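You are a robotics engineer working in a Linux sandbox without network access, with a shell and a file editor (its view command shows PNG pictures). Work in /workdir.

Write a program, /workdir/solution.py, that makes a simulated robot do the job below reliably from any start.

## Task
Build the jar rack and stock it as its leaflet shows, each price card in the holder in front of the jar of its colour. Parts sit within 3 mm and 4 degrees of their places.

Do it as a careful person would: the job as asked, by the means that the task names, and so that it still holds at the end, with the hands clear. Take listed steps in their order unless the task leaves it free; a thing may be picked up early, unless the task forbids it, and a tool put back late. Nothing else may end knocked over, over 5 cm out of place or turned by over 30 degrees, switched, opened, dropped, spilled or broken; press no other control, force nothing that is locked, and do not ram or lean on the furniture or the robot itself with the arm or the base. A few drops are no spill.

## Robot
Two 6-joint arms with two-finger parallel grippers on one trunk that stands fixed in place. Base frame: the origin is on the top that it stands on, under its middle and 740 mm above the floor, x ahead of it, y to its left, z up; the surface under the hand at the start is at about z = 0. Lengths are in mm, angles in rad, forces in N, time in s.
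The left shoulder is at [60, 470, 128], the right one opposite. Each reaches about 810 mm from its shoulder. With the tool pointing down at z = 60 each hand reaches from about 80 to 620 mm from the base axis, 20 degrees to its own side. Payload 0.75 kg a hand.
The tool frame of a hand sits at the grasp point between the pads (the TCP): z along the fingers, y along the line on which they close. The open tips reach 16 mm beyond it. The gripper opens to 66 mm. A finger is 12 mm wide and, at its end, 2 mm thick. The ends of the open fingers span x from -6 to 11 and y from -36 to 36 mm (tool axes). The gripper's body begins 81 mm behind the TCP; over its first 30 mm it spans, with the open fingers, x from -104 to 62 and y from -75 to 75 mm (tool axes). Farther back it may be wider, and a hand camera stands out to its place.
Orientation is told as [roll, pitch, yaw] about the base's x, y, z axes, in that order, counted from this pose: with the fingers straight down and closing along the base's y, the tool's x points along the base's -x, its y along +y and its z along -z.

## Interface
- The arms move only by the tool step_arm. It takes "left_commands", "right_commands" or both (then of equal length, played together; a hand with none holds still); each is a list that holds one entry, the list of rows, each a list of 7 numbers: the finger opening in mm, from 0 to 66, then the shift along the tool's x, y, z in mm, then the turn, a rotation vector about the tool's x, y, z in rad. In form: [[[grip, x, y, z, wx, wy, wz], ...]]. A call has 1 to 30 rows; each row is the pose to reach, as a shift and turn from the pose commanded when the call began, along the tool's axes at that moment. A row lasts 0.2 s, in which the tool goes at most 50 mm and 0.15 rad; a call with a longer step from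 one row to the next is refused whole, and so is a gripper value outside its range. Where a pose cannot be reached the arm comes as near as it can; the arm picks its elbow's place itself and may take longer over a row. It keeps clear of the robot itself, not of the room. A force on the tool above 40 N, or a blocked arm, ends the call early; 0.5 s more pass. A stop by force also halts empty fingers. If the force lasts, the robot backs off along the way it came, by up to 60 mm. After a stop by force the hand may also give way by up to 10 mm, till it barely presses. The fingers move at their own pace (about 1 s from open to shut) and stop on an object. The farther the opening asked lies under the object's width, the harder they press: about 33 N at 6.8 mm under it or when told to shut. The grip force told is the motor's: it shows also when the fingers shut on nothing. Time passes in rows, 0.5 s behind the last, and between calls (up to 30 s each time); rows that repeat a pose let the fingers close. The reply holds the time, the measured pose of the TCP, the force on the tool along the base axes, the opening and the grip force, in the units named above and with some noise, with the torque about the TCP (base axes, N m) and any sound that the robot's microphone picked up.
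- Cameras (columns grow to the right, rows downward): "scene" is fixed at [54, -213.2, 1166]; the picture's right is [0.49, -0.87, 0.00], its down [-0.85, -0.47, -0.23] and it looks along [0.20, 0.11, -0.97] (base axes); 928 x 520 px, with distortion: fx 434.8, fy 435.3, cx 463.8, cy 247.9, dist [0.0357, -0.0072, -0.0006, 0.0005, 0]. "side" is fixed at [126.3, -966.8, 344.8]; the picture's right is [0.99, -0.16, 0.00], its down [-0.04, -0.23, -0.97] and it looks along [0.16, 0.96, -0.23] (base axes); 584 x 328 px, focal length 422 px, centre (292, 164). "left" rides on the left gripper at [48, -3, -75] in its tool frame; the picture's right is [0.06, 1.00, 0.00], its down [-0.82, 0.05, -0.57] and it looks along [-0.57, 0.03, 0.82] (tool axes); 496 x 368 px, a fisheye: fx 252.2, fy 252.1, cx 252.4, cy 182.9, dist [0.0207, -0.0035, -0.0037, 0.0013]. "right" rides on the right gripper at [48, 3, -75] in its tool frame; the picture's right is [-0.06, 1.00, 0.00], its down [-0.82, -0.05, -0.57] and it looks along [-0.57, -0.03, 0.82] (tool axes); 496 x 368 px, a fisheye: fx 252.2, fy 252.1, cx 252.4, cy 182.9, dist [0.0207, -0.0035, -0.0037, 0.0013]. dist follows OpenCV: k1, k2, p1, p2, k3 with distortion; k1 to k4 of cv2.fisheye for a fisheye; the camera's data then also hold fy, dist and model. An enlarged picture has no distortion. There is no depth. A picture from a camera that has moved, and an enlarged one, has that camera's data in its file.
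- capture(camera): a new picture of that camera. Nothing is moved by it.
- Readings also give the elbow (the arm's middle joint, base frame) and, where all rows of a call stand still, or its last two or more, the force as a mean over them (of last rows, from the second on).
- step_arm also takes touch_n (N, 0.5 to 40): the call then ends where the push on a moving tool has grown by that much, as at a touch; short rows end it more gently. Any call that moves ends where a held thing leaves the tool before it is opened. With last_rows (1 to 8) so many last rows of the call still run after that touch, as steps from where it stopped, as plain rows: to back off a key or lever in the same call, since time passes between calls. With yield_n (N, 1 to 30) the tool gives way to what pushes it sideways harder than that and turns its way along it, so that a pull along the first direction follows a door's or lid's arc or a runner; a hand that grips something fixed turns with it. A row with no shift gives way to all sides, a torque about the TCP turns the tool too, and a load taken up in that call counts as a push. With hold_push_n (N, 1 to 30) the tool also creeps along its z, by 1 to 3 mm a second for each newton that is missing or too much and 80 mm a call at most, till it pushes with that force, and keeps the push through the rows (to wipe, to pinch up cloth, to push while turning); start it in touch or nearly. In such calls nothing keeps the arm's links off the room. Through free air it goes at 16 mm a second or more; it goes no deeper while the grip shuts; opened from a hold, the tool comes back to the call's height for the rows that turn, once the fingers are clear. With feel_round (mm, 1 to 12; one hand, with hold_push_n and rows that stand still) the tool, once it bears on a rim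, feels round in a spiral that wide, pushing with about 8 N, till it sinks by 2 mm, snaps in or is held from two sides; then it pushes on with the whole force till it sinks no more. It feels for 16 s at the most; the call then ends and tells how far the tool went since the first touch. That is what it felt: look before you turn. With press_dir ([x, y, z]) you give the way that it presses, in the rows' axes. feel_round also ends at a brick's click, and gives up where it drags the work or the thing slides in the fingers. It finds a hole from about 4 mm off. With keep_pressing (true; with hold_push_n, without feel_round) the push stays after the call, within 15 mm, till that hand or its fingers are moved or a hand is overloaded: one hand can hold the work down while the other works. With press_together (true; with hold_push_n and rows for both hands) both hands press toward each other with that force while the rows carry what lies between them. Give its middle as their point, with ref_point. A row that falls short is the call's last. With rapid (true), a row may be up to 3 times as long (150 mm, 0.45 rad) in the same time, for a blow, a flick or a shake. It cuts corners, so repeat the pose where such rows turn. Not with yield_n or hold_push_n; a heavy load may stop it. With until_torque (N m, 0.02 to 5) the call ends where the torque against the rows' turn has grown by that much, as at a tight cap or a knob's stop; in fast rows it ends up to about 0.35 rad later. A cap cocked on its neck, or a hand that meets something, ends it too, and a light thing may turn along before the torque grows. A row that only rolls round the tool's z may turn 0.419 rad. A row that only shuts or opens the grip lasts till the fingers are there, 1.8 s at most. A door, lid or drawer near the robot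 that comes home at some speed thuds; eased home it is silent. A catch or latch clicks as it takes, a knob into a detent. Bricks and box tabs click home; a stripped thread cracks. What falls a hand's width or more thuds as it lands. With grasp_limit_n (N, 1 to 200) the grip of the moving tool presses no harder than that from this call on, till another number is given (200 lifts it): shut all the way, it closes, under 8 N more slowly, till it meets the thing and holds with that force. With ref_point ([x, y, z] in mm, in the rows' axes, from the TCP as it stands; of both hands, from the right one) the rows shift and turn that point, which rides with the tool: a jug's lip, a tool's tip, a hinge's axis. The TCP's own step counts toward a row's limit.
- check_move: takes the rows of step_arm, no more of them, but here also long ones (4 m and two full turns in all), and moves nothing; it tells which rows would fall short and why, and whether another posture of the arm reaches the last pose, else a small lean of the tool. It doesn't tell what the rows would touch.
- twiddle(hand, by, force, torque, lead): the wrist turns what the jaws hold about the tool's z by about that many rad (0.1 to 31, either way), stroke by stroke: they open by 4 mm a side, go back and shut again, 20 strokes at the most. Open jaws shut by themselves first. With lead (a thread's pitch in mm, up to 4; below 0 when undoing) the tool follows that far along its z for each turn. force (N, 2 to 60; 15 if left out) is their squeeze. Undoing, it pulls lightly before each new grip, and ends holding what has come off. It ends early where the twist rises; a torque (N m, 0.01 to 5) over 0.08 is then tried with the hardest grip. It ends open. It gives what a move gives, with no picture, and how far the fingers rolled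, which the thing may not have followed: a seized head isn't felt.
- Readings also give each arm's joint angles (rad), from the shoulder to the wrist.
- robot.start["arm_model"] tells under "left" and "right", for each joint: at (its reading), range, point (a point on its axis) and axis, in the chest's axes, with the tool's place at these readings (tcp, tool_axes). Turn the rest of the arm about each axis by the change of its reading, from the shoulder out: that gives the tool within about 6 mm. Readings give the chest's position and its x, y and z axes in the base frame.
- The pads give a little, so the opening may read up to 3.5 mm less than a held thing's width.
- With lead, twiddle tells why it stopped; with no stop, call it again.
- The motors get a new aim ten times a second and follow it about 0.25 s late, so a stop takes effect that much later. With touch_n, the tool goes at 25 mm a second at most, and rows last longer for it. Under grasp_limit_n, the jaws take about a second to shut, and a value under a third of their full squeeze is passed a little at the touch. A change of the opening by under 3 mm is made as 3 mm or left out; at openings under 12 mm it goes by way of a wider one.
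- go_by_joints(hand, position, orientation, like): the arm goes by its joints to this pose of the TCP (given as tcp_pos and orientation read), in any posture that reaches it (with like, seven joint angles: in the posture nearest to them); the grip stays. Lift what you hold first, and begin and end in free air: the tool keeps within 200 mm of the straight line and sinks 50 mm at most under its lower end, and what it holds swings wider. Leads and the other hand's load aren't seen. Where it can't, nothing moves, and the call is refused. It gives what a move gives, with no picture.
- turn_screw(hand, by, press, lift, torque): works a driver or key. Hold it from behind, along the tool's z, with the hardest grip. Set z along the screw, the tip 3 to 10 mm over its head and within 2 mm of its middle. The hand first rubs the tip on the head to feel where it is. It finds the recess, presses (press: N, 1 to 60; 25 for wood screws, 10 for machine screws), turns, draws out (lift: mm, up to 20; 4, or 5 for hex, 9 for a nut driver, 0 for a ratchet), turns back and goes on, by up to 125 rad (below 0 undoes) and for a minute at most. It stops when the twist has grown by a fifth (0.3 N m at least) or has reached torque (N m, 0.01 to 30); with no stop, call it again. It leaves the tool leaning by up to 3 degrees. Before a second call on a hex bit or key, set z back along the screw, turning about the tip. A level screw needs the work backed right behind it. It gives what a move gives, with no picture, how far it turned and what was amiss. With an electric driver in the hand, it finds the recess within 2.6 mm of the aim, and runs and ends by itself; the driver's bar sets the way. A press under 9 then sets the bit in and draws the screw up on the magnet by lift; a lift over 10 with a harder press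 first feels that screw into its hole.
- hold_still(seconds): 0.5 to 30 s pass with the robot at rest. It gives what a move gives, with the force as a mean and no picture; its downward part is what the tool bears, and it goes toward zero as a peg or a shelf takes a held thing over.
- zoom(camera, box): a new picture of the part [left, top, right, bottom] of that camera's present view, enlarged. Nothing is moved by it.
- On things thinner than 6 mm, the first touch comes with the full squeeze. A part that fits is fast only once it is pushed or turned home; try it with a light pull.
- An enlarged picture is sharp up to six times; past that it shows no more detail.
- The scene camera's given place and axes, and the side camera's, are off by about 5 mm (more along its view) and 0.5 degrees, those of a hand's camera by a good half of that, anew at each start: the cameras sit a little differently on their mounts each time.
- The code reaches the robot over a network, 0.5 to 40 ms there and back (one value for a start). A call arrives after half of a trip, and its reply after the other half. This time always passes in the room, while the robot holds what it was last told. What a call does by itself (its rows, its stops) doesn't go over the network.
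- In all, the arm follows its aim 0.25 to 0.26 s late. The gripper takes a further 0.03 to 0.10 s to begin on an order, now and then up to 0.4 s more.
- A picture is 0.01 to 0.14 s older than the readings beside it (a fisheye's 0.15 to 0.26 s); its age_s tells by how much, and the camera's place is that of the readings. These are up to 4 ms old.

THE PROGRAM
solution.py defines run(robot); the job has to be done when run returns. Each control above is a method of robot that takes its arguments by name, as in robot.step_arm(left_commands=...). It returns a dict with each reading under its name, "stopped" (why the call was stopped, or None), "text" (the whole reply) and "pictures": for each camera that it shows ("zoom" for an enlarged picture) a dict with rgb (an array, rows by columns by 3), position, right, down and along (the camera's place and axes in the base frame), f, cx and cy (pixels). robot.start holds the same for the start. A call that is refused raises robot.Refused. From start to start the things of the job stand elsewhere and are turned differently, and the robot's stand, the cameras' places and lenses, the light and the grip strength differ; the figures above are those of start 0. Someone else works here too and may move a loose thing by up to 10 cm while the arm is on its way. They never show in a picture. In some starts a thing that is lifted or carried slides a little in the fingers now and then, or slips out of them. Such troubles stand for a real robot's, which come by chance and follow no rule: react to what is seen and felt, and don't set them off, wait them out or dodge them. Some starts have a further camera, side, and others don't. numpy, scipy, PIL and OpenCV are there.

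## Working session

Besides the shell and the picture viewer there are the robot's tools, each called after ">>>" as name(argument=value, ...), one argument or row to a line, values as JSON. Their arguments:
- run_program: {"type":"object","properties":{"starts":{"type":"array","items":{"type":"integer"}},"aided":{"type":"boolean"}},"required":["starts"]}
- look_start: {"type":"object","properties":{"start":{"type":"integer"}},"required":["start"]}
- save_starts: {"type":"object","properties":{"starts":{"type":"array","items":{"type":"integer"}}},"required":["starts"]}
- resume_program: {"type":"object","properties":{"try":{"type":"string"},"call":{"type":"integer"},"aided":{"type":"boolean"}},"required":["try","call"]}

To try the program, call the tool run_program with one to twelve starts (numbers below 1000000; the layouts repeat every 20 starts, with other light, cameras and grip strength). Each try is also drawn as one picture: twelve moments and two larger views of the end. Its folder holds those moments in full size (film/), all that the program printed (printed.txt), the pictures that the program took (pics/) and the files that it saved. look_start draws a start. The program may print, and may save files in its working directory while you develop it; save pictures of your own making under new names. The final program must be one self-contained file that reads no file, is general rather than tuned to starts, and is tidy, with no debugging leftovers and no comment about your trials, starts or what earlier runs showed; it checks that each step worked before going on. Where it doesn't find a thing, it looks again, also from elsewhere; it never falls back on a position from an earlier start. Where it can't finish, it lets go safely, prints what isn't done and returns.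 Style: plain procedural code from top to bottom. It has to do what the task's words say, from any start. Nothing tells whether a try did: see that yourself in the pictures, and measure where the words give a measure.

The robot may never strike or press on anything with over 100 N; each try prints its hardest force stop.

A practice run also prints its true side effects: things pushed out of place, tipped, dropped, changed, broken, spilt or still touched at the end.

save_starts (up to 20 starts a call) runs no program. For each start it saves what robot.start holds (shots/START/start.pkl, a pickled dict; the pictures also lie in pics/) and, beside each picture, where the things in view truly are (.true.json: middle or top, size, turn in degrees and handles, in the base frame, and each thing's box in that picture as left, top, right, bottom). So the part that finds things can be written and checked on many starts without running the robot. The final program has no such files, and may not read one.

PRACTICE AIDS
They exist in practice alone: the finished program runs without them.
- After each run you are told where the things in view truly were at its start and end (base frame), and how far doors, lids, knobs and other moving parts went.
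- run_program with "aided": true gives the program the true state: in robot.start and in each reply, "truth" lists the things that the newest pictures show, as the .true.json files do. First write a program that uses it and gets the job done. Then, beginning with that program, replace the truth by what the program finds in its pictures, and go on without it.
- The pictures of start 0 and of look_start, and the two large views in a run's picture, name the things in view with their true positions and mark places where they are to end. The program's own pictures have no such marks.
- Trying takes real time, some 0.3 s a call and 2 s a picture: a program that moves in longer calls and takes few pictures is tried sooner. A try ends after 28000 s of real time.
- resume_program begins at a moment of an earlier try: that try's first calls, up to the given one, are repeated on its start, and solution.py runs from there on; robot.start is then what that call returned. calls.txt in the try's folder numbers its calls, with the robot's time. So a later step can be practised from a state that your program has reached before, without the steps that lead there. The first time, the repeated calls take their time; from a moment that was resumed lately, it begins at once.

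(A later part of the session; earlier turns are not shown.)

```bash
cd /workdir && cat src/a_core.py src/b_see.py
```

```text
"""Builds the sweet jar rack and stocks it, in the order of its leaflet.

One Kalman filter holds the places of the parts, of the cameras and the arms' errors. It is fed
by fitting the parts' edges to pictures. Moves are planned against the same model of the table.
Lengths are in mm, angles in rad. A part's origin is the middle of its foot; its front is -y.
"""
import itertools

import cv2
import numpy as np
from scipy.spatial.distance import cdist
from scipy.spatial.transform import Rotation

SIDE = {'left': -1, 'right': 1}
OTHER = {'left': 'right', 'right': 'left'}
UP = np.array([0., 0., 1.])
DEG = np.pi / 180
RANDOM = np.random.default_rng(0)


class Setback(Exception):
    """A step did not work; the parts are looked for again and the step is tried anew."""


class NoWay(Setback):
    """No free way was found; nothing has moved."""


# ---------------------------------------------------------------- geometry

def turn(vector):
    return cv2.Rodrigues(np.array(vector, float))[0]


def turn_of(R):
    return Rotation.from_matrix(R[..., :3, :3]).as_rotvec()


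def pose(p=(0, 0, 0), R=np.eye(3)):
    T = np.eye(4)
    T[:3, :3], T[:3, 3] = R, p
    return T


def flat(x, y, z=0, yaw=0):
    return pose((x, y, z), turn(UP * yaw))


def shifted(T, shift):
    T = T.copy()
    T[..., :3, 3] += shift
    return T


def nudge(d, pivot=np.zeros(3)):
    """The pose change of a turn d[:3] about the pivot and a shift d[3:]."""
    R = turn(d[:3])
    return pose(pivot - R @ pivot + d[3:], R)


def apply(T, points):
    return points @ np.swapaxes(T[..., :3, :3], -1, -2) + T[..., None, :3, 3]


def corners(low, high):
    return np.array(list(itertools.product(*zip(low, high))))


def twist(R, p):
    """Maps a small turn and shift at p, along the axes R, to a turn and shift at the origin."""
    return np.block([[R, np.zeros((3, 3))], [np.cross(p, R.T).T, R]])


def spin(axis, angles, offset=(0, 0, 0)):
    T = np.tile(pose(offset), (len(angles), 1, 1))
    i, j = (axis + 1) % 3, (axis + 2) % 3
    T[:, i, i] = T[:, j, j] = np.cos(angles)
    T[:, j, i], T[:, i, j] = np.sin(angles), -np.sin(angles)
    return T


inv, norm = np.linalg.inv, np.linalg.norm


# ---------------------------------------------------------------- the parts

COLOURS = {'orange': (230, 115, 40), 'teal': (56, 98, 103), 'wood': (186, 160, 124),
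           'red': (220, 85, 85), 'yellow': (240, 205, 40), 'green': (95, 185, 120),
           'blue': (70, 125, 220), 'purple': (150, 110, 205), 'pink': (240, 160, 200)}
GREYS = {'white': 3, 'table': 2, 'dark': 1, 'glass': 0}
MATERIALS = list(COLOURS) + list(GREYS)
ROWS = {'shelf 2': ('purple', 'pink', 'blue'), 'shelf 1': ('red', 'yellow', 'green')}
SWEETS = ROWS['shelf 2'] + ROWS['shelf 1']
CARDS, JARS = ([colour + what for colour in SWEETS] for what in (' card', ' jar'))
SOCKET_X, BASE_TOP, SHELF_TOP, PITCH, RING_Y, HOLDER_Y = 122.1, 14.1, 7.2, 72, 5.1, -24.6
STEPS = {'shelf 1': (-43.6, 33.8), 'shelf 2': (20.4, 87.8)}


def prism(outline, axis, low, high, material):
    """A convex piece: its planes, and its edges with the normals of the faces that meet there."""
    A, B = (np.insert(np.array(outline, float), axis, level, 1) for level in sorted((low, high)))
    A1, B1, n, along = np.roll(A, -1, 0), np.roll(B, -1, 0), len(A), np.eye(3)[axis]
    sides = np.cross(A1 - A, along)
    sides *= (np.sign((sides * (A - A.mean(0))).sum(1)) / norm(sides, axis=1))[:, None]
    normals = np.vstack([sides, -along, along])
    return dict(normal=normals, offset=(normals * np.vstack([A, A[0], B[0]])).sum(1),
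                start=np.vstack([A, B, A]), end=np.vstack([A1, B1, B]), face1=np.vstack([sides] * 3),
                face2=np.vstack([[-along] * n, [along] * n, np.roll(sides, 1, 0)]),
                low=A.min(0)[None], high=B.max(0)[None], material=[MATERIALS.index(material)])


def box(x0, x1, y0, y1, z0, z1, material):
    return prism([(x0, y0), (x1, y0), (x1, y1), (x0, y1)], 2, z0, z1, material)


def disc(x, y, radius, z0, z1, material):
    a = np.arange(24) * np.pi / 12
    return prism(np.c_[x + radius * np.cos(a), y + radius * np.sin(a)], 2, z0, z1, material)


def socket(x, y, half_x, half_y, wall, funnel, z0, z1, material):
    return [prism([(c + s * h, z0), (c + s * (h + wall), z0), (c + s * (h + wall), z1),
                   (c + s * (h + funnel), z1), (c + s * h, z1 - 1.5 * funnel)],
                  axis, c2 - h2 - wall, c2 + h2 + wall, material)
            for s in (-1, 1) for axis, c, h, c2, h2 in ((1, x, half_x, y, half_y), (0, y, half_y, x, half_x))]


def tab(y0, y1, z0, z1, bevel):
    outline = [(y0, z0), (y1, z0), (y1, z1 - bevel), (y1 - bevel, z1), (y0 + bevel, z1), (y0, z1 - bevel)]
    return prism(outline, 0, -4, 4, 'orange')


def shape(pieces):
    """Joins convex pieces, and sets sample points along their edges every 1.5 mm."""
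    S = {key: np.concatenate([p[key] for p in pieces]) for key in pieces[0]}
    planes = np.array([len(p['offset']) for p in pieces])
    length = norm(S['end'] - S['start'], axis=1)
    counts = np.maximum(1, (length / 1.5).astype(int))
    edge = np.repeat(np.arange(len(counts)), counts)
    part = np.concatenate([(np.arange(c) + 0.5) / c for c in counts])
    span = (S['end'] - S['start'])[edge]
    S.update(first=np.cumsum(planes) - planes, piece=np.repeat(np.arange(len(pieces)), planes),
             point=S['start'][edge] + span * part[:, None], tangent=span / length[edge, None],
             face1=S['face1'][edge], face2=S['face2'][edge], inset=np.minimum(part, 1 - part) * length[edge],
             paint=np.repeat(S['material'], 3 * (planes - 2))[edge], rank=np.arange(len(edge)) * 0.618034 % 1,
             edge=edge, bounds=np.array([S['low'].min(0), S['high'].max(0)]))
    hull, gaps = [], norm(S['point'], axis=1) + 100
    while gaps.max() > 13:
        hull.append(S['point'][gaps.argmax()])
        gaps = np.minimum(gaps, norm(S['point'] - hull[-1], axis=1))
    S['hull'] = np.array(hull)
    return S


def make_shapes():
    base = [box(-145, 145, -85.4, 85.4, 0, BASE_TOP, 'dark'), box(-110, 110, -82.6, -76, BASE_TOP, 17, 'orange')]
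    panel = [box(-4, 4, -75, 75, 0, 33.8, 'orange'), box(-4, 4, -11.4, 75, 33.8, 87.8, 'orange'),
             box(-4, 4, 52.8, 75, 87.8, 164.8, 'orange'), tab(52.8, 61.2, 164.8, 187, 2.5), tab(66.5, 75, 164.8, 187, 2.5)]
    panel += [tab(y - 12, y + 12, z, z + 14, 3) for y, z in STEPS.values()]
    shelf = [box(-117.2, 117.2, -29, 29, 0, SHELF_TOP, 'white')]
    sign = [box(-140, 140, -1.9, 1.9, 9.6, 55, 'teal'), box(-117.3, 117.3, -1.9, 1.9, 0, 9.6, 'teal')]
    panel_stand = [box(-59.8, 59.8, -82.7, 82.7, 0, 10, 'wood')]
    for s in (-1, 1):
        base += socket(s * SOCKET_X, 0, 4.1, 75.1, 4.3, 1.6, BASE_TOP, 30, 'dark')
        shelf += [box(s * 126.8, s * 140, -29, 29, 0, SHELF_TOP, 'white')]
        shelf += [box(s * 117.2, s * 126.8, t * 12.8, t * 29, 0, SHELF_TOP, 'white') for t in (-1, 1)]
        sign += [box(s * 126.7, s * 140, -1.9, 1.9, 0, 9.6, 'teal')]
        panel_stand += socket(s * 35, 0, 4.5, 75.5, 3.8, 1.5, 10, 26.2, 'wood')
    card_stand = [box(-102.3, 102.3, -35.3, 35.3, 0, 8, 'wood')]
    for s in (-1, 0, 1):
        shelf += [disc(s * PITCH, RING_Y, 24.1, SHELF_TOP, 13.5, 'white')]
        shelf += socket(s * PITCH, HOLDER_Y, 25.5, 1.2, 3.1, 0.9, SHELF_TOP, 17.5, 'white')
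        card_stand += [box(s * 68 - 29.3, s * 68 + 29.3, y - 5.2, y + 5.2, 8, 17.4, 'wood') for y in (-22.3, 22.3)]
    pieces = {'base': base, 'panel': panel, 'shelf': shelf, 'sign': sign, 'panel stand': panel_stand,
              'sign stand': [box(-70, 70, -21.9, 21.9, 0, 8, 'wood'), box(-60, 60, -13.3, 13.3, 8, 22.5, 'wood')],
              'card stand': card_stand}
    for colour in SWEETS:
        pieces[colour + ' jar'] = [disc(0, 0, 20.3, 47.4, 60, colour), disc(0, 0, 20, 0, 47.4, 'glass')]
        pieces[colour + ' card'] = [box(-24.9, 24.9, -0.8, 0.8, 0, 34, colour)]
    shapes = {name: shape(p) for name, p in pieces.items()}
    for name in ('panel', 'shelf'):
        shapes[name + ' 1'] = shapes[name + ' 2'] = shapes.pop(name)
    return shapes


SHAPES = make_shapes()


def kind(name):
    return name if 'stand' in name else next(k for k in ('base', 'panel', 'shelf', 'sign', 'card', 'jar') if k in name)


def make_seats():
    """The parts in the leaflet's order, each with what it rests on and its pose there."""
    seats = {'panel 2': ('base', flat(-SOCKET_X, 0, BASE_TOP)), 'panel 1': ('base', flat(SOCKET_X, 0, BASE_TOP))}
    seats.update({shelf: ('base', flat(0, y, BASE_TOP + z)) for shelf, (y, z) in STEPS.items()})
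    seats['sign'] = ('base', flat(0, 63.85, BASE_TOP + 155.2))
    for (what, y), shelf, i in itertools.product(((' card', HOLDER_Y), (' jar', RING_Y)), ROWS, range(3)):
        seats[ROWS[shelf][i] + what] = (shelf, flat((i - 1) * PITCH, y, SHELF_TOP))
    return seats


SEATS = make_seats()

# Per kind of part: its width in the fingers, the opening for taking it, the heights over its seat at
# which it can catch, where it is brought first (seen from the seat), how far it is lifted when taken,
# and the height over its seat to which the soft arm is aimed last.
WIDTH = {'panel': 8, 'shelf': 58, 'sign': 4, 'card': 1.6, 'jar': 40.6,
         'fallen panel': 22.2, 'fallen shelf': 58, 'fallen sign': 55, 'fallen card': 34, 'fallen jar': 40}
OPENING = {'panel': 26, 'shelf': 66, 'sign': 24, 'card': 15, 'jar': 56,
           'fallen panel': 40, 'fallen shelf': 66, 'fallen sign': 66, 'fallen card': 48, 'fallen jar': 56}
RIMS = {'panel': (16,), 'shelf': (14,), 'sign': (31.7, 9.6), 'card': (10.3,), 'jar': (6.3,)}
ENTRY = {'panel': (0, 0, 50), 'shelf': (0, -9, 44), 'sign': (0, 0, 62), 'card': (0, 0, 30), 'jar': (0, 0, 62)}
LIFT = {'panel': 55, 'shelf': 55, 'sign': 50, 'card': 55, 'jar': 80}
LAST_AIM = {'panel': -5, 'shelf': -5, 'sign': -5, 'card': 4.5, 'jar': -2}


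# ---------------------------------------------------------------- the filter's state

ARM_ERRORS = {'foot': [0.015] * 3 + [3] * 3, 'joints': [0.015, 0.02, 0.025, 0.05, 0.05, 0.05],
              'tool': [0.004] * 3 + [0.6] * 3, 'play': [0.004] * 3 + [0.8] * 3, 'camera': [0.008] * 3 + [3] * 3}
BLOCKS = ['scene'] + [hand + ' ' + error for hand in SIDE for error in ARM_ERRORS] + list(SHAPES)
AT = {name: slice(6 * i, 6 * i + 6) for i, name in enumerate(BLOCKS)}
STATE = np.zeros(6 * len(BLOCKS))
COVARIANCE = np.eye(len(STATE))
THINGS = {}  # name -> its parent (None, a hand or a thing), its pose there, and the pivot of its errors
LOST = set()  # things that are not where the filter holds them to be
TAKEN_FROM = {}  # part -> what it last stood on, and its pose there
ARMS = {}  # hand -> its readings, its last command and its camera's data


def reset(block, sigma):
    at = AT[block]
    STATE[at] = COVARIANCE[at] = COVARIANCE[:, at] = 0
    COVARIANCE[at, at] = np.diag(np.square(sigma))


def loosen(block, sigma):
    COVARIANCE[AT[block], AT[block]] += np.diag(np.square(sigma))


def relax(block, sigma, kept):
    """Lets an error fade to the kept share, and be replaced by a new one."""
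    at = AT[block]
    STATE[at] *= kept
    COVARIANCE[at] *= kept
    COVARIANCE[:, at] *= kept
    loosen(block, np.array(sigma) * np.sqrt(1 - kept ** 2))


def put(name, parent, local, sigma):
    THINGS[name] = dict(parent=parent, local=local, sigma=sigma, pivot=np.zeros(3) if parent in SIDE else local[:3, 3])
    reset(name, sigma)


def held_by(hand):
    return next((name for name, thing in THINGS.items() if thing['parent'] == hand), None)


def locate(name):
    """The pose of a thing or a hand, and how it moves with the filter's state."""
    J = np.zeros((6, len(STATE)))
    if name is None:
        return np.eye(4), J
    if name in SIDE:
        frames = links(name, ARMS[name]['q'])[0]
        T = frames[5]
        J[:, AT[name + ' foot']] = twist(np.eye(3), shoulder(name))
        J[:, AT[name + ' tool']] = J[:, AT[name + ' play']] = twist(T[:3, :3], T[:3, 3])
        for i, (F, axis) in enumerate(zip(frames, AXES)):
            J[:, AT[name + ' joints'].start + i] = twist(F[:3, :3], F[:3, 3])[:, axis] * (SIDE[name] if axis == 2 else 1)
        return T, J
    thing = THINGS[name]
    T, J = locate(thing['parent'])
    J[:, AT[name]] = twist(T[:3, :3], apply(T, thing['pivot'][None])[0])
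    return T @ nudge(STATE[AT[name]], thing['pivot']) @ thing['local'], J


def where(name):
    if name in THINGS:
        thing = THINGS[name]
        return where(thing['parent']) @ nudge(STATE[AT[name]], thing['pivot']) @ thing['local']
    return locate(name)[0]


def hull_of(*names):
    return np.vstack([apply(where(name), SHAPES[name]['hull']) for name in names])


# ---------------------------------------------------------------- the arms

AXES = (2, 1, 1, 2, 1, 2)
UPPER_ARM, ELBOW_BEND, FOREARM, WRIST = 305.94, 0.1974, 300., 199.8
LOW = np.array([-2.2, -1.7, 0.4, -2.9, 0.25, -2.9])
HIGH = np.array([2.2, 1.19, 2.95, 2.9, 2.1, 2.9])
HAND_DOWN = np.diag([-1., 1., -1.])


def shoulder(hand):
    return np.array([60., -470. * SIDE[hand], 128.])


def chain(hand, Q):
    """The six link frames for each row of joint angles, as the motors tell them."""
    elbow = UPPER_ARM * np.array([np.sin(ELBOW_BEND), 0, np.cos(ELBOW_BEND)])
    frames = [np.eye(4)]
    for q, axis, offset in zip(np.atleast_2d(Q).T, AXES, (shoulder(hand), 0, elbow, UP * FOREARM, 0, UP * WRIST)):
        frames.append(frames[-1] @ spin(axis, q * (SIDE[hand] if axis == 2 else 1), offset))
    return np.stack(frames[1:], 1)


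def unchain(hand, poses):
    """The joint angles for poses of the hand, as the motors tell them."""
    T, s = np.reshape(poses, (-1, 4, 4)), SIDE[hand]
    w = T[:, :3, 3] - T[:, :3, 2] * WRIST - shoulder(hand)
    heading = np.arctan2(w[:, 1], w[:, 0])
    bend = np.arccos(np.clip(((w * w).sum(1) - UPPER_ARM ** 2 - FOREARM ** 2) / (2 * UPPER_ARM * FOREARM), -1, 1))
    lift = np.arctan2(norm(w[:, :2], axis=1), w[:, 2]) - np.arctan2(np.sin(bend), UPPER_ARM / FOREARM + np.cos(bend))
    M = np.swapaxes(spin(2, heading) @ spin(1, lift + bend), 1, 2) @ T
    return np.c_[s * heading, lift - ELBOW_BEND, bend + ELBOW_BEND, s * np.arctan2(M[:, 1, 2], M[:, 0, 2]),
                 np.arccos(M[:, 2, 2].clip(-1, 1)), s * np.arctan2(M[:, 2, 1], -M[:, 2, 0])]


def arm_errors(hand):
    foot, joints, tool, play = (STATE[AT[hand + ' ' + error]] for error in ('foot', 'joints', 'tool', 'play'))
    return nudge(foot, shoulder(hand)), joints, nudge(tool + play)


def links(hand, Q):
    """The link frames as they truly lie."""
    foot, joints, tool = arm_errors(hand)
    frames = foot @ chain(hand, Q + joints)
    frames[:, 5] = frames[:, 5] @ tool
    return frames


def solve(hand, poses):
    """Joint readings that bring the hand truly to each pose, and whether they are within reach."""
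    foot, joints, tool = arm_errors(hand)
    Q = unchain(hand, inv(foot) @ np.reshape(poses, (-1, 4, 4)) @ inv(tool))
    return Q - joints, ((Q - joints > LOW) & (Q - joints < HIGH)).all(1) & (Q[:, 2] > LOW[2])
< truncated lines 342-526 >
...   _, same, count = np.unique(edge[k], return_inverse=True, return_counts=True)
    return dict(body=body[k], point=X[k], uv=uv[k], normal=normal, slope=np.einsum('ni,nij->nj', normal, A),
                sides=sides[:, k], facing=facing[:, k], scale=view['f'] / reach[k], mates=count[same],
                outward=own[0, k] - 1. * own[1, k], telling=np.where(sides[0, k] == sides[1, k], 0.2, 1))


def edge_peaks(view, edges, reach):
    """The places and qualities of fitting edges in the picture, along each point's normal."""
    line = edges['uv'][:, None] + np.arange(-reach - 3, reach + 4)[:, None] * edges['normal'][:, None]
    along = edges['normal'][:, None, ::-1] * [1, -1]
    rgb = sum(cv2.remap(view['image'], np.float32(line + s * along), None, cv2.INTER_LINEAR,
                        borderMode=cv2.BORDER_REPLICATE) for s in (-1.2, 0, 1.2)) / 3
    sides, chromas, step = edges['sides'][..., None], chroma(rgb), rgb[:, 4:-2] - rgb[:, 2:-4]
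    first, second = (likeness(chromas, m % len(HUES)) * (m < len(HUES)) for m in sides)
    same, plain = sides[0] == sides[1], (sides >= len(HUES)).all(0)
    rise = np.where(same, np.diff(edges['facing'], axis=0).T, BRIGHTNESS[sides[1]] - BRIGHTNESS[sides[0]])
    size = np.where(same | plain, (step.mean(2) * np.sign(rise)).clip(0), norm(step, axis=2) / 1.73)
    before, after = np.s_[:, :-6], np.s_[:, 6:]
    grey = np.clip((0.2 - np.abs(chromas)) / 0.06, 0, 1)
    uniform = np.where(plain, grey, first)
    change = np.maximum((first[before] - first[after]) * np.where(sides[1] < len(HUES), 1, 0.3 + 0.7 * grey[after]),
                        (second[after] - second[before]) * np.where(sides[0] < len(HUES), 1, 0.3 + 0.7 * grey[before]))
    trust = np.where(same | plain, np.minimum(uniform[before], uniform[after]), np.clip(1.5 * change, 0, 1))
    strength = (size * trust / (rgb.mean((1, 2))[:, None] + 25))[:, 1:-1]
    left, centre, right = size[:, :-2], size[:, 1:-1], size[:, 2:]
    peak = (centre >= left) & (centre > right) & (strength > 0.025)
    place = np.arange(1 - reach, reach) + 0.5 * (left - right) / np.minimum(left - 2 * centre + right, -1e-6)
    return place * peak, strength / (strength + 0.08) * peak


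def edge_rows(edges, names, camera_J, L):
    """How far each edge point moves along its normal, in pixels, with the whitened state of the
    filter, and as each thing seems to swell a little by blur and glare."""
    rows, J = np.c_[np.cross(edges['point'], edges['slope']), edges['slope']], np.zeros((len(edges['body']), len(STATE)))
    for body in np.unique(edges['body']):
        J[edges['body'] == body] = rows[edges['body'] == body] @ (locate(names[body])[1] - camera_J)
    swell = edges['outward'] * np.hypot(0.4, 0.2 * edges['scale'])
    return np.c_[J @ L, swell[:, None] * (edges['body'][:, None] == np.arange(len(names)))]


def edge_weights(edges):
    return 1 / (0.6 + (0.12 + (0.22 * edges['scale']) ** 2) * edges['mates'] / 2)


def root(covariance):
    values, vectors = np.linalg.eigh(covariance)
    return vectors * np.sqrt(values.clip(1e-14))


def search(G, here, spread, quality, telling):
    """The state near here under which most edge points meet an edge, bred from random tries."""
    reach, k = (quality.shape[1] + 1) // 2, RANDOM.permutation(len(G))[:350]
    spread, best = spread * (norm(G, axis=0) * spread > 0.7 * np.sqrt(len(G))), here[None]
    gaps = np.abs(np.arange(2 * reach - 1) - np.arange(-12, 13)[:, None]).clip(0, 2 * reach - 2)
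    for scale in (1, 0.6, 0.4, 0.25, 0.15, 0.08, 0.04):
        fading = np.exp(-0.5 * (np.arange(-12, 13) / (1.5 + scale * reach / 16)) ** 2)
        smooth = (np.float32(quality[k] * telling[k, None])[:, gaps] * np.float32(fading[:, None])).max(1)
        a, b, c = best[RANDOM.integers(len(best), size=(3, 1200))]
        steps = RANDOM.normal(0, scale * spread, a.shape) * RANDOM.uniform(scale > 0.9, 1.2, (len(a), 1))
        tries = np.vstack([best, a + (b - c) * RANDOM.uniform(-1, 1, (len(a), 1)).clip(0) + steps])
        at = np.clip(np.rint((tries - here) @ G[k].T).astype(int) + reach - 1, 0, 2 * reach - 2)
        score = smooth[np.arange(len(k)), at].sum(1) / telling[k].sum() - 0.002 * (tries ** 2).sum(1)
        best = tries[np.argsort(-score)[:8 + int(60 * scale)]]
    return best[:4].mean(0)


def fit(view, names):
    """Moves the state so that the things' edges meet the picture. Gives the new covariance and,
    for each thing, the share of its edge points that were met and their number."""
    start, L, white = STATE.copy(), root(COVARIANCE), np.zeros(len(STATE))
    for narrowing in 0.35 ** np.arange(5):
        T, camera_J = locate_camera(view['camera'])
        view['T'] = T @ view['swing']
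        edges = outline(view, names)
        n = len(edges['body'])
        if n < 6:
            STATE[:] = start
            return COVARIANCE.copy(), {name: (0, 0) for name in names}
        G = edge_rows(edges, names, camera_J, L)
        sizes, V = np.linalg.eigh(G.T @ G / n)
        V = V[:, sizes > min(1e-4, sizes[-3])]
        G, V = G @ V, V[:len(STATE)]
        here = V.T @ white
        reach = int(np.clip(3 + 2.5 * narrowing * np.percentile(norm(G, axis=1), 85), 5, 80))
        place, quality = edge_peaks(view, edges, reach)
        z = search(G, here, narrowing, quality, edges['telling']) if reach > 8 else here
        for sigma in np.geomspace(max(2, reach / 8), 1, 8):
            odds = quality * np.exp(-0.5 * ((place - (G @ (z - here))[:, None]) / sigma) ** 2)
            total = odds.sum(1) + 1e-9
            offset = (odds * place).sum(1) / total
            scatter = (odds * (place - offset[:, None]) ** 2).sum(1) / total
            met = total / (total + 0.05) / (1 + scatter / (0.25 * sigma ** 2 + 0.2))
            weighted = G.T * met * edge_weights(edges)
            information = weighted @ G + np.eye(len(z))
            z = np.linalg.solve(information, weighted @ (offset + G @ here))
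        white = V @ z
        STATE[:] = start + L @ white
        if reach <= 8 and np.abs(G @ (z - here)).max() < 2.5:
            break
    view.update(edges=edges, met=met)  # dev
    telling = edges['telling'] * (edges['body'] == np.arange(len(names))[:, None])
    shares = dict(zip(names, zip(telling @ met / (telling.sum(1) + 1e-9), telling.sum(1))))
    return COVARIANCE - L @ V @ (np.eye(len(z)) - inv(information)) @ V.T @ L.T, shares


def absorb(view, names=None, least=0.4):
    """Feeds a picture to the filter, leaving out things that are not where they should be."""
    names, start, shares = list(names or THINGS), STATE.copy(), {}
    dump(names)  # dev
    while names:
        covariance, latest = fit(view, names)
        shares.update(latest)
        amiss = [name for name in names if latest[name][1] > 0 and latest[name][0] < least]
        if sum(latest[name][1] * latest[name][0] for name in amiss) < 3:
            COVARIANCE[:] = covariance
            break
        STATE[:] = start
        names = [name for name in names if name not in amiss]
    trace(view, shares)  # dev
    return shares


# ---------------------------------------------------------------- finding things on the table

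GRID = np.stack(np.meshgrid(np.arange(-40, 760, 3.), np.arange(-780, 720, 3.), [0.], indexing='ij'), -1)[:, :, 0]


def covered(view, hulls):
    """A mask of the pixels that the arms and the convex hulls of some sets of points take up."""
    mask = np.zeros(view['size'][::-1], np.uint8)
    feet = (np.array([shoulder(hand) * [1, 1, 0] for hand in SIDE]), np.full(2, 85.))
    for middle, radius in zip(*map(np.concatenate, zip(feet, *map(present_balls, SIDE)))):
        if (middle - view['T'][:3, 3]) @ view['T'][:3, 2] > radius + 40:
            size = (radius + 4) * view['f'] / norm(middle - view['T'][:3, 3])
            cv2.circle(mask, project(view, middle).clip(-1e4, 1e4).astype(int).tolist(), int(size), 1, -1)
    for hull in hulls:
        cv2.fillConvexPoly(mask, cv2.convexHull(np.int32(project(view, hull).clip(-1e4, 1e4) + 0.5)), 1)
    return mask


def matching(rgb, known, materials):
    """How well the known pixels match the first of the materials, or less so one of the others."""
    if materials[0] in GREYS:
        light = np.log(rgb.mean(2) + 5)
        light = (light - np.median(light[known])) / (0.3 if materials[0] == 'white' else -0.45)
        return np.float32(light.clip(-0.5, 1) * (np.abs(chroma(rgb)) < 0.12) * known)
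    likenesses = [likeness(chroma(rgb), MATERIALS.index(m)) * (1 if m == materials[0] else 0.6) for m in materials]
    return np.float32(np.max(likenesses, 0) * known)


def patches(view, without, left, materials, length, width, height, count=4):
    """The best places and turns (up to a half turn) of a rectangle of these materials at this height,
    no farther left than given."""
    points = GRID + UP * height
    uv = project(view, points)
    rgb = cv2.remap(view['image'], np.float32(uv), None, cv2.INTER_LINEAR)
    known = (uv > 0).all(2) & (uv < view['size'] - 1).all(2) & ((GRID[..., 0] < 575 - 45 * ('white' in materials)) | (GRID[..., 1] > -70))
    known &= GRID[..., 1] < left + 270 * (materials[0] in GREYS)
    others = [name for name in THINGS if name not in without and (materials[0] in GREYS or kind(name) not in ('base', 'shelf'))]
    known &= cv2.remap(covered(view, map(hull_of, others)), np.float32(uv), None, cv2.INTER_NEAREST) == 0
    match, found = matching(rgb, known, materials), []
    inner, outer = (np.rint(np.array([width, length]) / 3).astype(int) + rim for rim in (0, 8))
    for yaw in np.arange(0, np.pi, 8 / max(length, width)) if length != width else [0]:
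        c, s, middle = np.cos(yaw), np.sin(yaw), np.array(match.shape[::-1]) / 2
        M = np.array([[c, s], [-s, c]])
        M = np.c_[M, middle - M @ [285, 285]]
        turned = cv2.warpAffine(match, M, (570, 570), flags=cv2.INTER_LINEAR | cv2.WARP_INVERSE_MAP)
        inside, whole = (cv2.boxFilter(turned, -1, size.tolist(), normalize=False) for size in (inner, outer))
        score = inside / inner.prod() - 0.8 * (whole - inside) / (outer.prod() - inner.prod())
        for _ in range(count):
            _, best, _, at = cv2.minMaxLoc(score)
            cv2.circle(score, at, int(max(length, width) / 8) + 4, -1, -1)
            found.append((best, *(GRID[0, 0, :2] + 3 * (M @ [*at, 1])[::-1]), yaw))
    kept = []
    for best, x, y, yaw in sorted(found, reverse=True):
        if best > 0.15 and all(np.hypot(x - k[1], y - k[2]) > 0.5 * max(width, 50) + 0.1 * length for k in kept):
            kept.append((best, x, y, yaw))
    return kept[:count]


def stain(view, name, near):
    """The pixels of the patch that has a part's colour and size and belongs to no other thing, near
    a place. Also gives the pixels that tell nothing, and how many pixels there are to a mm."""
    S, scale = SHAPES[name], view['f'] / norm(near - view['T'][:3, 3])
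    material = S['material'][0]
    alike = [apply(where(other), corners(low - 2, high + 2)) for other in THINGS if other != name
             for low, high, its in zip(*map(SHAPES[other].get, ('low', 'high', 'material'))) if its == material]
    leaflet = apply(LEAFLET[1], corners(*LEAFLET[0]['bounds']))
    unknown = covered(view, alike + [leaflet[leaflet[:, 2] > -1]]) > 0
    mask = np.uint8(matching(view['image'], ~unknown, [MATERIALS[material]]) > (0.05 if material < len(HUES) else 0.5))
    mask = cv2.morphologyEx(mask, cv2.MORPH_CLOSE, np.ones((int(6 * scale) | 1,) * 2))
    count, labels, stats, middles = cv2.connectedComponentsWithStats(cv2.morphologyEx(mask, cv2.MORPH_OPEN, np.ones((3, 3))))
    size = np.sort(np.ptp(S['bounds'], axis=0))[1:] * scale
    ratio = stats[:, cv2.CC_STAT_AREA] / (0.5 * size.prod())
    score = np.minimum(ratio, 2 / ratio).clip(0, 1) * np.exp(-norm(middles - project(view, near), axis=1) / scale / 300)
    best = score[1:].argmax() + 1 if count > 1 else 0
    if not best or score[best] < 0.06:
        return None
    return np.isin(labels, 1 + np.flatnonzero(norm(middles[1:] - middles[best], axis=1) < 0.6 * size[1])), unknown, scale


def sight_line(view, pixels, near):
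    """The point on the line of sight through the middle of some pixels that lies as high as a given one."""
    middle, point = np.argwhere(pixels).mean(0)[::-1], np.array(near, float)
    for _ in range(8):
        slope = project(view, point + np.eye(3)[:2]) - project(view, point)
        point[:2] += np.linalg.solve(slope.T, middle - project(view, point)).clip(-80, 80)
    return point


def free_poses(views, stains, name, near):
    """Poses of any tilt in which a part fills its patches in the views, the best first."""
    S = SHAPES[name]
    points = RANDOM.uniform(*S['bounds'], (6000, 3))
    points = points[(np.maximum.reduceat(points @ S['normal'].T - S['offset'], S['first'], 1) < 0).any(1)][:110]
    middle, size, targets = points.mean(0), np.ptp(S['bounds'], axis=0).max(), []
    for view, (pixels, unknown, scale) in zip(views, stains):
        samples = RANDOM.choice(np.argwhere(pixels)[:, ::-1], 60) / scale
        targets.append((view, scale, cv2.distanceTransform(np.uint8(~pixels & ~unknown), cv2.DIST_L2, 3) / scale, np.float32(samples)))

    def misfits(T):
        X = apply(T, points - middle)
        total = (-2 - X[..., 2].min(1)).clip(0)
        for view, scale, gaps, samples in targets:
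            uv = project(view, X).clip(0, view['size'] - 1)
            total += gaps[uv[..., 1].astype(int), uv[..., 0].astype(int)].clip(0, size / 4).mean(1)
            total += cdist(uv.reshape(-1, 2) / scale, samples).reshape(len(T), -1, 60).min(1).clip(size / 25, size / 4).mean(1)
        return total

    def tries(count, angle, shift):
        T = shifted(np.tile(np.eye(4), (count, 1, 1)), RANDOM.normal(0, shift, (count, 3)))
        T[:, :3, :3] = Rotation.from_rotvec(RANDOM.normal(0, angle, (count, 3))).as_matrix()
        return T

    heights = np.array([sight_line(views[-1], stains[-1][0], near * [1, 1, 0] + UP * z) for z in range(0, 200, 5)])
    middles = np.argwhere(stains[0][0]).mean(0)[::-1]
    start = heights[norm(project(views[0], heights) - middles, axis=1).argmin() if len(views) > 1 else 3]
    T = shifted(tries(1500, 2.5, size / 20), start)
    T = T[np.argsort(misfits(T))[:40]]
    for scale in np.geomspace(1, 0.06, 24):
        changes = tries(16 * len(T), 0.3 * scale, (4 + size / 15) * scale).reshape(len(T), 16, 4, 4)
        changes[:, 0] = np.eye(4)
        changes[..., :3, :3], changes[..., :3, 3] = changes[..., :3, :3] @ T[:, None, :3, :3], changes[..., :3, 3] + T[:, None, :3, 3]
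        cost = misfits(changes.reshape(-1, 4, 4)).reshape(len(T), 16)
        T = changes[range(len(T)), cost.argmin(1)]
    kept = []
    for candidate in T[np.argsort(cost.min(1))]:
        axes = np.s_[:3, 2:3] if kind(name) == 'jar' else np.s_[:3, :3]
        if all(norm((candidate - other)[axes]) > 0.4 for other in kept):
            kept.append(candidate)
    return [T @ pose(-middle) for T in kept[:6]]
```

```bash
cd /workdir && sed -n 340,372p src/a_core.py; sed -n 1,160p src/b_see.py
```

```text
    Q = unchain(hand, inv(foot) @ np.reshape(poses, (-1, 4, 4)) @ inv(tool))
    return Q - joints, ((Q - joints > LOW) & (Q - joints < HIGH)).all(1) & (Q[:, 2] > LOW[2])


def balls(xs, ys, zs, radius):
    return [(x, y, z, radius) for x in xs for y in ys for z in zs]


FINGER = np.array(balls((-3, 2, 7), [1.2], [14], 2) + balls((-4, 1, 6), [2], [7], 3) + balls((-5, 0, 6), [4], [-1], 4.5)
                  + balls((-7, 6), [7], [-11], 7) + balls((-9, 6), [10], [-22], 10) + balls((-11, 7), [13], [-35], 12)
                  + balls((-15, 0, 14), [14], (-50, -66), 13))
PALM = np.array(balls((-18, 15), np.arange(-70, 71, 10), [-77], 5) + balls((-8, 6), np.arange(-60, 61, 20), [-88], 15)
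                + balls((32, 47), (-6, 6), [-90], 16) + balls([-9], [0], [-120], 32)
                + balls((-52, -72, -92), [0], [-118], 26) + balls([0], [0], (-160, -200), 42))
UPPER_BALLS = np.array(balls([0], [0], (70, 140, 210), 48) + balls([15], [0], [290], 62))
FOREARM_BALLS = np.array(balls([0], [0], [0], 55) + balls([0], [0], np.arange(60, 271, 35), 36))


def hand_balls(gap):
    finger = FINGER + [0, gap / 2, 0, 0]
    return np.vstack([finger, finger * [1, -1, 1, 1], PALM])


def arm_balls(frames, gap, load=np.zeros((0, 3))):
    """Middles and radii of the balls that stand for an arm: upper arm, forearm, hand, load."""
    groups = ((1, UPPER_BALLS), (2, FOREARM_BALLS), (5, hand_balls(gap)), (5, np.c_[load, np.zeros(len(load))]))
    return (np.concatenate([apply(frames[:, link], b[:, :3]) for link, b in groups], 1),
            np.concatenate([b[:, 3] for _, b in groups]))


def present_balls(hand):
    middles, radii = arm_balls(links(hand, ARMS[hand]['q']), ARMS[hand]['gap'])
    return middles[0], radii


# ---------------------------------------------------------------- cameras

CAMERAS = {}  # camera -> its lens, its given pose (on the hand, or in the room) and its white balance


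def given_pose(picture):
    U, _, Vt = np.linalg.svd(np.c_[picture['right'], picture['down'], picture['along']])
    return pose(picture['position'], U @ Vt)


def lens(picture):
    size = np.array(np.shape(picture['rgb'])[1::-1])
    return dict({key: picture.get(key) for key in ('f', 'cx', 'cy', 'dist', 'model')},
                fy=picture.get('fy', picture['f']), size=size)


def locate_camera(camera):
    mount = CAMERAS[camera]['mount']
    T, J = locate(camera if camera in SIDE else None)
    block = camera + ' camera' if camera in SIDE else camera
    J[:, AT[block]] = twist(T[:3, :3], (T @ mount)[:3, 3])
    return T @ nudge(STATE[AT[block]], mount[:3, 3]) @ mount, J


def project(view, points):
    p = (points - view['T'][:3, 3]) @ view['T'][:3, :3]
    uv, k = p[..., :2] / np.maximum(p[..., 2:], 1e-3), view['dist']
    if view['model'] == 'fisheye':
        r = norm(p[..., :2], axis=-1, keepdims=True) + 1e-9
        t = np.minimum(np.arctan2(r, p[..., 2:]), 1.5)
        uv = p[..., :2] / r * t * np.polyval([*k[::-1], 1], t * t)
    elif k is not None:
        r2, mixed = np.minimum((uv * uv).sum(-1, keepdims=True), 3), np.array([k[3], k[2]])
        uv = uv * (np.polyval([k[4], k[1], k[0], 1], r2) + 2 * (uv @ mixed)[..., None]) + r2 * mixed
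    return uv * [view['f'], view['fy']] + [view['cx'] - 0.5, view['cy'] - 0.5]


def balance(camera, rgb):
    """Sets a camera's white balance so that the bulk of the picture comes out grey."""
    pixels = np.reshape(rgb, (-1, 3))[::7].astype(float)
    pixels = pixels[(pixels.mean(1) > np.median(pixels)) & (pixels.max(1) < 250)]
    tint = np.median(pixels / pixels.mean(1, keepdims=True), axis=0)
    CAMERAS[camera]['gain'] = np.float32([0.97, 1, 1.03] / tint)


def make_view(camera, picture):
    given = (ARMS[camera]['read'] if camera in SIDE else np.eye(4)) @ CAMERAS[camera]['mount']
    image = cv2.GaussianBlur(np.float32(picture['rgb']), (0, 0), 0.7) * CAMERAS[camera]['gain']
    view = dict(lens(picture), camera=camera, image=image, swing=inv(given) @ given_pose(picture))
    view['T'] = locate_camera(camera)[0] @ view['swing']
    return view


def snap(robot, camera, points=None, border=12):
    """A new picture: the whole view, or an enlargement round the points."""
    if points is not None:
        view = dict(CAMERAS[camera], T=locate_camera(camera)[0])
        uv, size = project(view, points), view['size']
        low, high = (uv.min(0) - border).clip(0, size), (uv.max(0) + border).clip(0, size)
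        aspect = size / size[0] if camera == 'scene' else np.ones(2)
        half = aspect * max(((high - low) / aspect).max(), size[0] / 6) / 2
        if (half < size / 2).all():
            middle = ((low + high) / 2).clip(half, size - half)
            reply = robot.zoom(camera=camera, box=np.r_[middle - half, middle + half].tolist())
            return make_view(camera, reply['pictures']['zoom'])
    return make_view(camera, robot.capture(camera=camera)['pictures'][camera])


# ---------------------------------------------------------------- edges

def chroma(rgb):
    r, g, b = rgb[..., 0], rgb[..., 1], rgb[..., 2]
    return (r - (g + b) / 2 + 0.866j * (g - b)) / (r + g + b + 15)


HUES = chroma(np.array(list(COLOURS.values()), float))
BRIGHTNESS = np.array([2] * len(COLOURS) + list(GREYS.values()))


def likeness(chromas, material):
    """How well colours match a coloured material, from 0 to 1."""
    ratio = chromas / HUES[material]
    strength = np.abs(ratio)
    match = np.clip((strength - 0.4) / 0.3, 0, 1) * np.clip((0.5 - np.abs(np.angle(ratio))) / 0.25, 0, 1)
    return match * np.where(material == MATERIALS.index('wood'), np.clip((2.2 - strength) / 0.4, 0, 1), 1)


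def cast(S, T, eye, rays):
    """Where rays first meet a shape (in lengths of the ray), and on which plane."""
    eye, rays = (eye - T[:3, 3]) @ T[:3, :3], rays @ T[:3, :3] + 1e-12
    depth, plane = np.full(len(rays), np.inf), np.zeros(len(rays), int)
    crossings = (S['bounds'][:, None] - eye) / rays
    k = np.flatnonzero(crossings.min(0).max(1).clip(0) <= crossings.max(0).min(1))
    if len(k):
        slope = np.float32(rays[k] @ S['normal'].T) + np.float32(1e-12)
        t = np.float32(S['offset'] - S['normal'] @ eye) / slope
        inward = np.where(slope < 0, t, -np.inf)
        enter = np.maximum.reduceat(inward, S['first'], 1)
        enter[(enter > np.minimum.reduceat(np.where(slope > 0, t, np.inf), S['first'], 1)) | (enter < 0)] = np.inf
        depth[k] = enter.min(1)
        plane[k] = np.where(S['piece'] == enter.argmin(1)[:, None], inward, -np.inf).argmax(1)
    return depth, plane


def hidden(eye, points, middles, radii):
    """Which of the points lie behind one of the balls."""
    clear = norm(middles - eye, axis=1) > radii + 10
    middles, radii, reach = middles[clear] - eye, radii[clear], norm(points - eye, axis=1)[:, None]
    along = (points - eye) @ middles.T / reach
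    return (((middles ** 2).sum(1) - along ** 2 < (radii + 2) ** 2) & (along > 0) & (along < reach + radii)).any(1)


def outline(view, names, spacing=6, arms=None):
    """Points on the edges of the named things that the view should show, with what lies on each side."""
    eye, poses, found = view['T'][:3, 3], {name: where(name) for name in THINGS}, []
    for body, name in enumerate(names):
        S, T = SHAPES[name], poses[name]
        sight = S['point'] - (eye - T[:3, 3]) @ T[:3, :3]
        front1, front2 = (sight * S['face1']).sum(1) < 0, (sight * S['face2']).sum(1) < 0
        crease = front1 & front2 & (np.abs((S['face1'] - S['face2']) @ T[2, :3]) > 0.5)
        k = np.flatnonzero(((front1 != front2) | crease) & (S['paint'] != MATERIALS.index('glass')))
        scale = view['f'] * norm(np.cross(sight[k], S['tangent'][k]), axis=1) / (sight[k] ** 2).sum(1)
        k = k[(S['rank'][k] < 1.5 * scale / spacing) & (S['inset'][k] * scale > 1.5)]
        found.append((np.full(len(k), body), apply(T, S['point'][k]), S['tangent'][k] @ T[:3, :3].T,
                      S['paint'][k], S['edge'][k] + 1000 * body))
    body, X, tangent, paint, edge = map(np.concatenate, zip(*found))
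    uv = project(view, X)
    k = (uv > 4).all(1) & (uv < view['size'] - 5).all(1) & ((X - eye) @ view['T'][:3, 2] > 15)
    for middles, radii in arms or map(present_balls, SIDE):
        k[k] = ~hidden(eye, X[k], middles, radii)
    body, X, tangent, paint, edge, uv = (a[k] for a in (body, X, tangent, paint, edge, uv))
    n, reach = len(X), norm(X - eye, axis=1)
    across = np.cross(X - eye, tangent)
    across *= (1.3 * reach / view['f'] / norm(across, axis=1))[:, None]
    rays = np.vstack([X - across, X + across]) - eye
    depth, facing, hit = np.full(2 * n, np.inf), np.ones(2 * n), np.full(2 * n, -1)
    sides = np.full(2 * n, MATERIALS.index('table'))
    for name, T in poses.items():
        S = SHAPES[name]
        t, plane = cast(S, T, eye, rays)
        k = t < depth
        depth[k], facing[k] = t[k], S['normal'][plane[k]] @ T[2, :3]
        sides[k], hit[k] = S['material'][S['piece'][plane[k]]], names.index(name) if name in names else -1
    beyond, slack = (depth.reshape(2, n) - 1) * reach, np.maximum(2, 5 * reach / view['f'])
    sides, hit, facing = sides.reshape(2, n), hit.reshape(2, n), facing.reshape(2, n) - 0.6 * (beyond > slack + 1)
    own = (hit == body) & (np.abs(beyond) < 3 * slack) & (sides == paint)
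    k = own.any(0) & (beyond.min(0) > -slack)
    k &= ((sides[0] != sides[1]) | (np.abs(facing[0] - facing[1]) > 0.5)) & (sides != MATERIALS.index('glass')).all(0)
    A = np.stack([project(view, X[k] + 0.05 * axis) - uv[k] for axis in np.eye(3)], -1) / 0.05
    normal = np.einsum('nij,nj->ni', A, tangent[k])[:, ::-1] * [1, -1]
    normal *= (np.sign(np.einsum('ni,nij,nj->n', normal, A, across[k])) / norm(normal, axis=1))[:, None]
    _, same, count = np.unique(edge[k], return_inverse=True, return_counts=True)
    return dict(body=body[k], point=X[k], uv=uv[k], normal=normal, slope=np.einsum('ni,nij->nj', normal, A),
                sides=sides[:, k], facing=facing[:, k], scale=view['f'] / reach[k], mates=count[same],
                outward=own[0, k] - 1. * own[1, k], telling=np.where(sides[0, k] == sides[1, k], 0.2, 1))


def edge_peaks(view, edges, reach):
```

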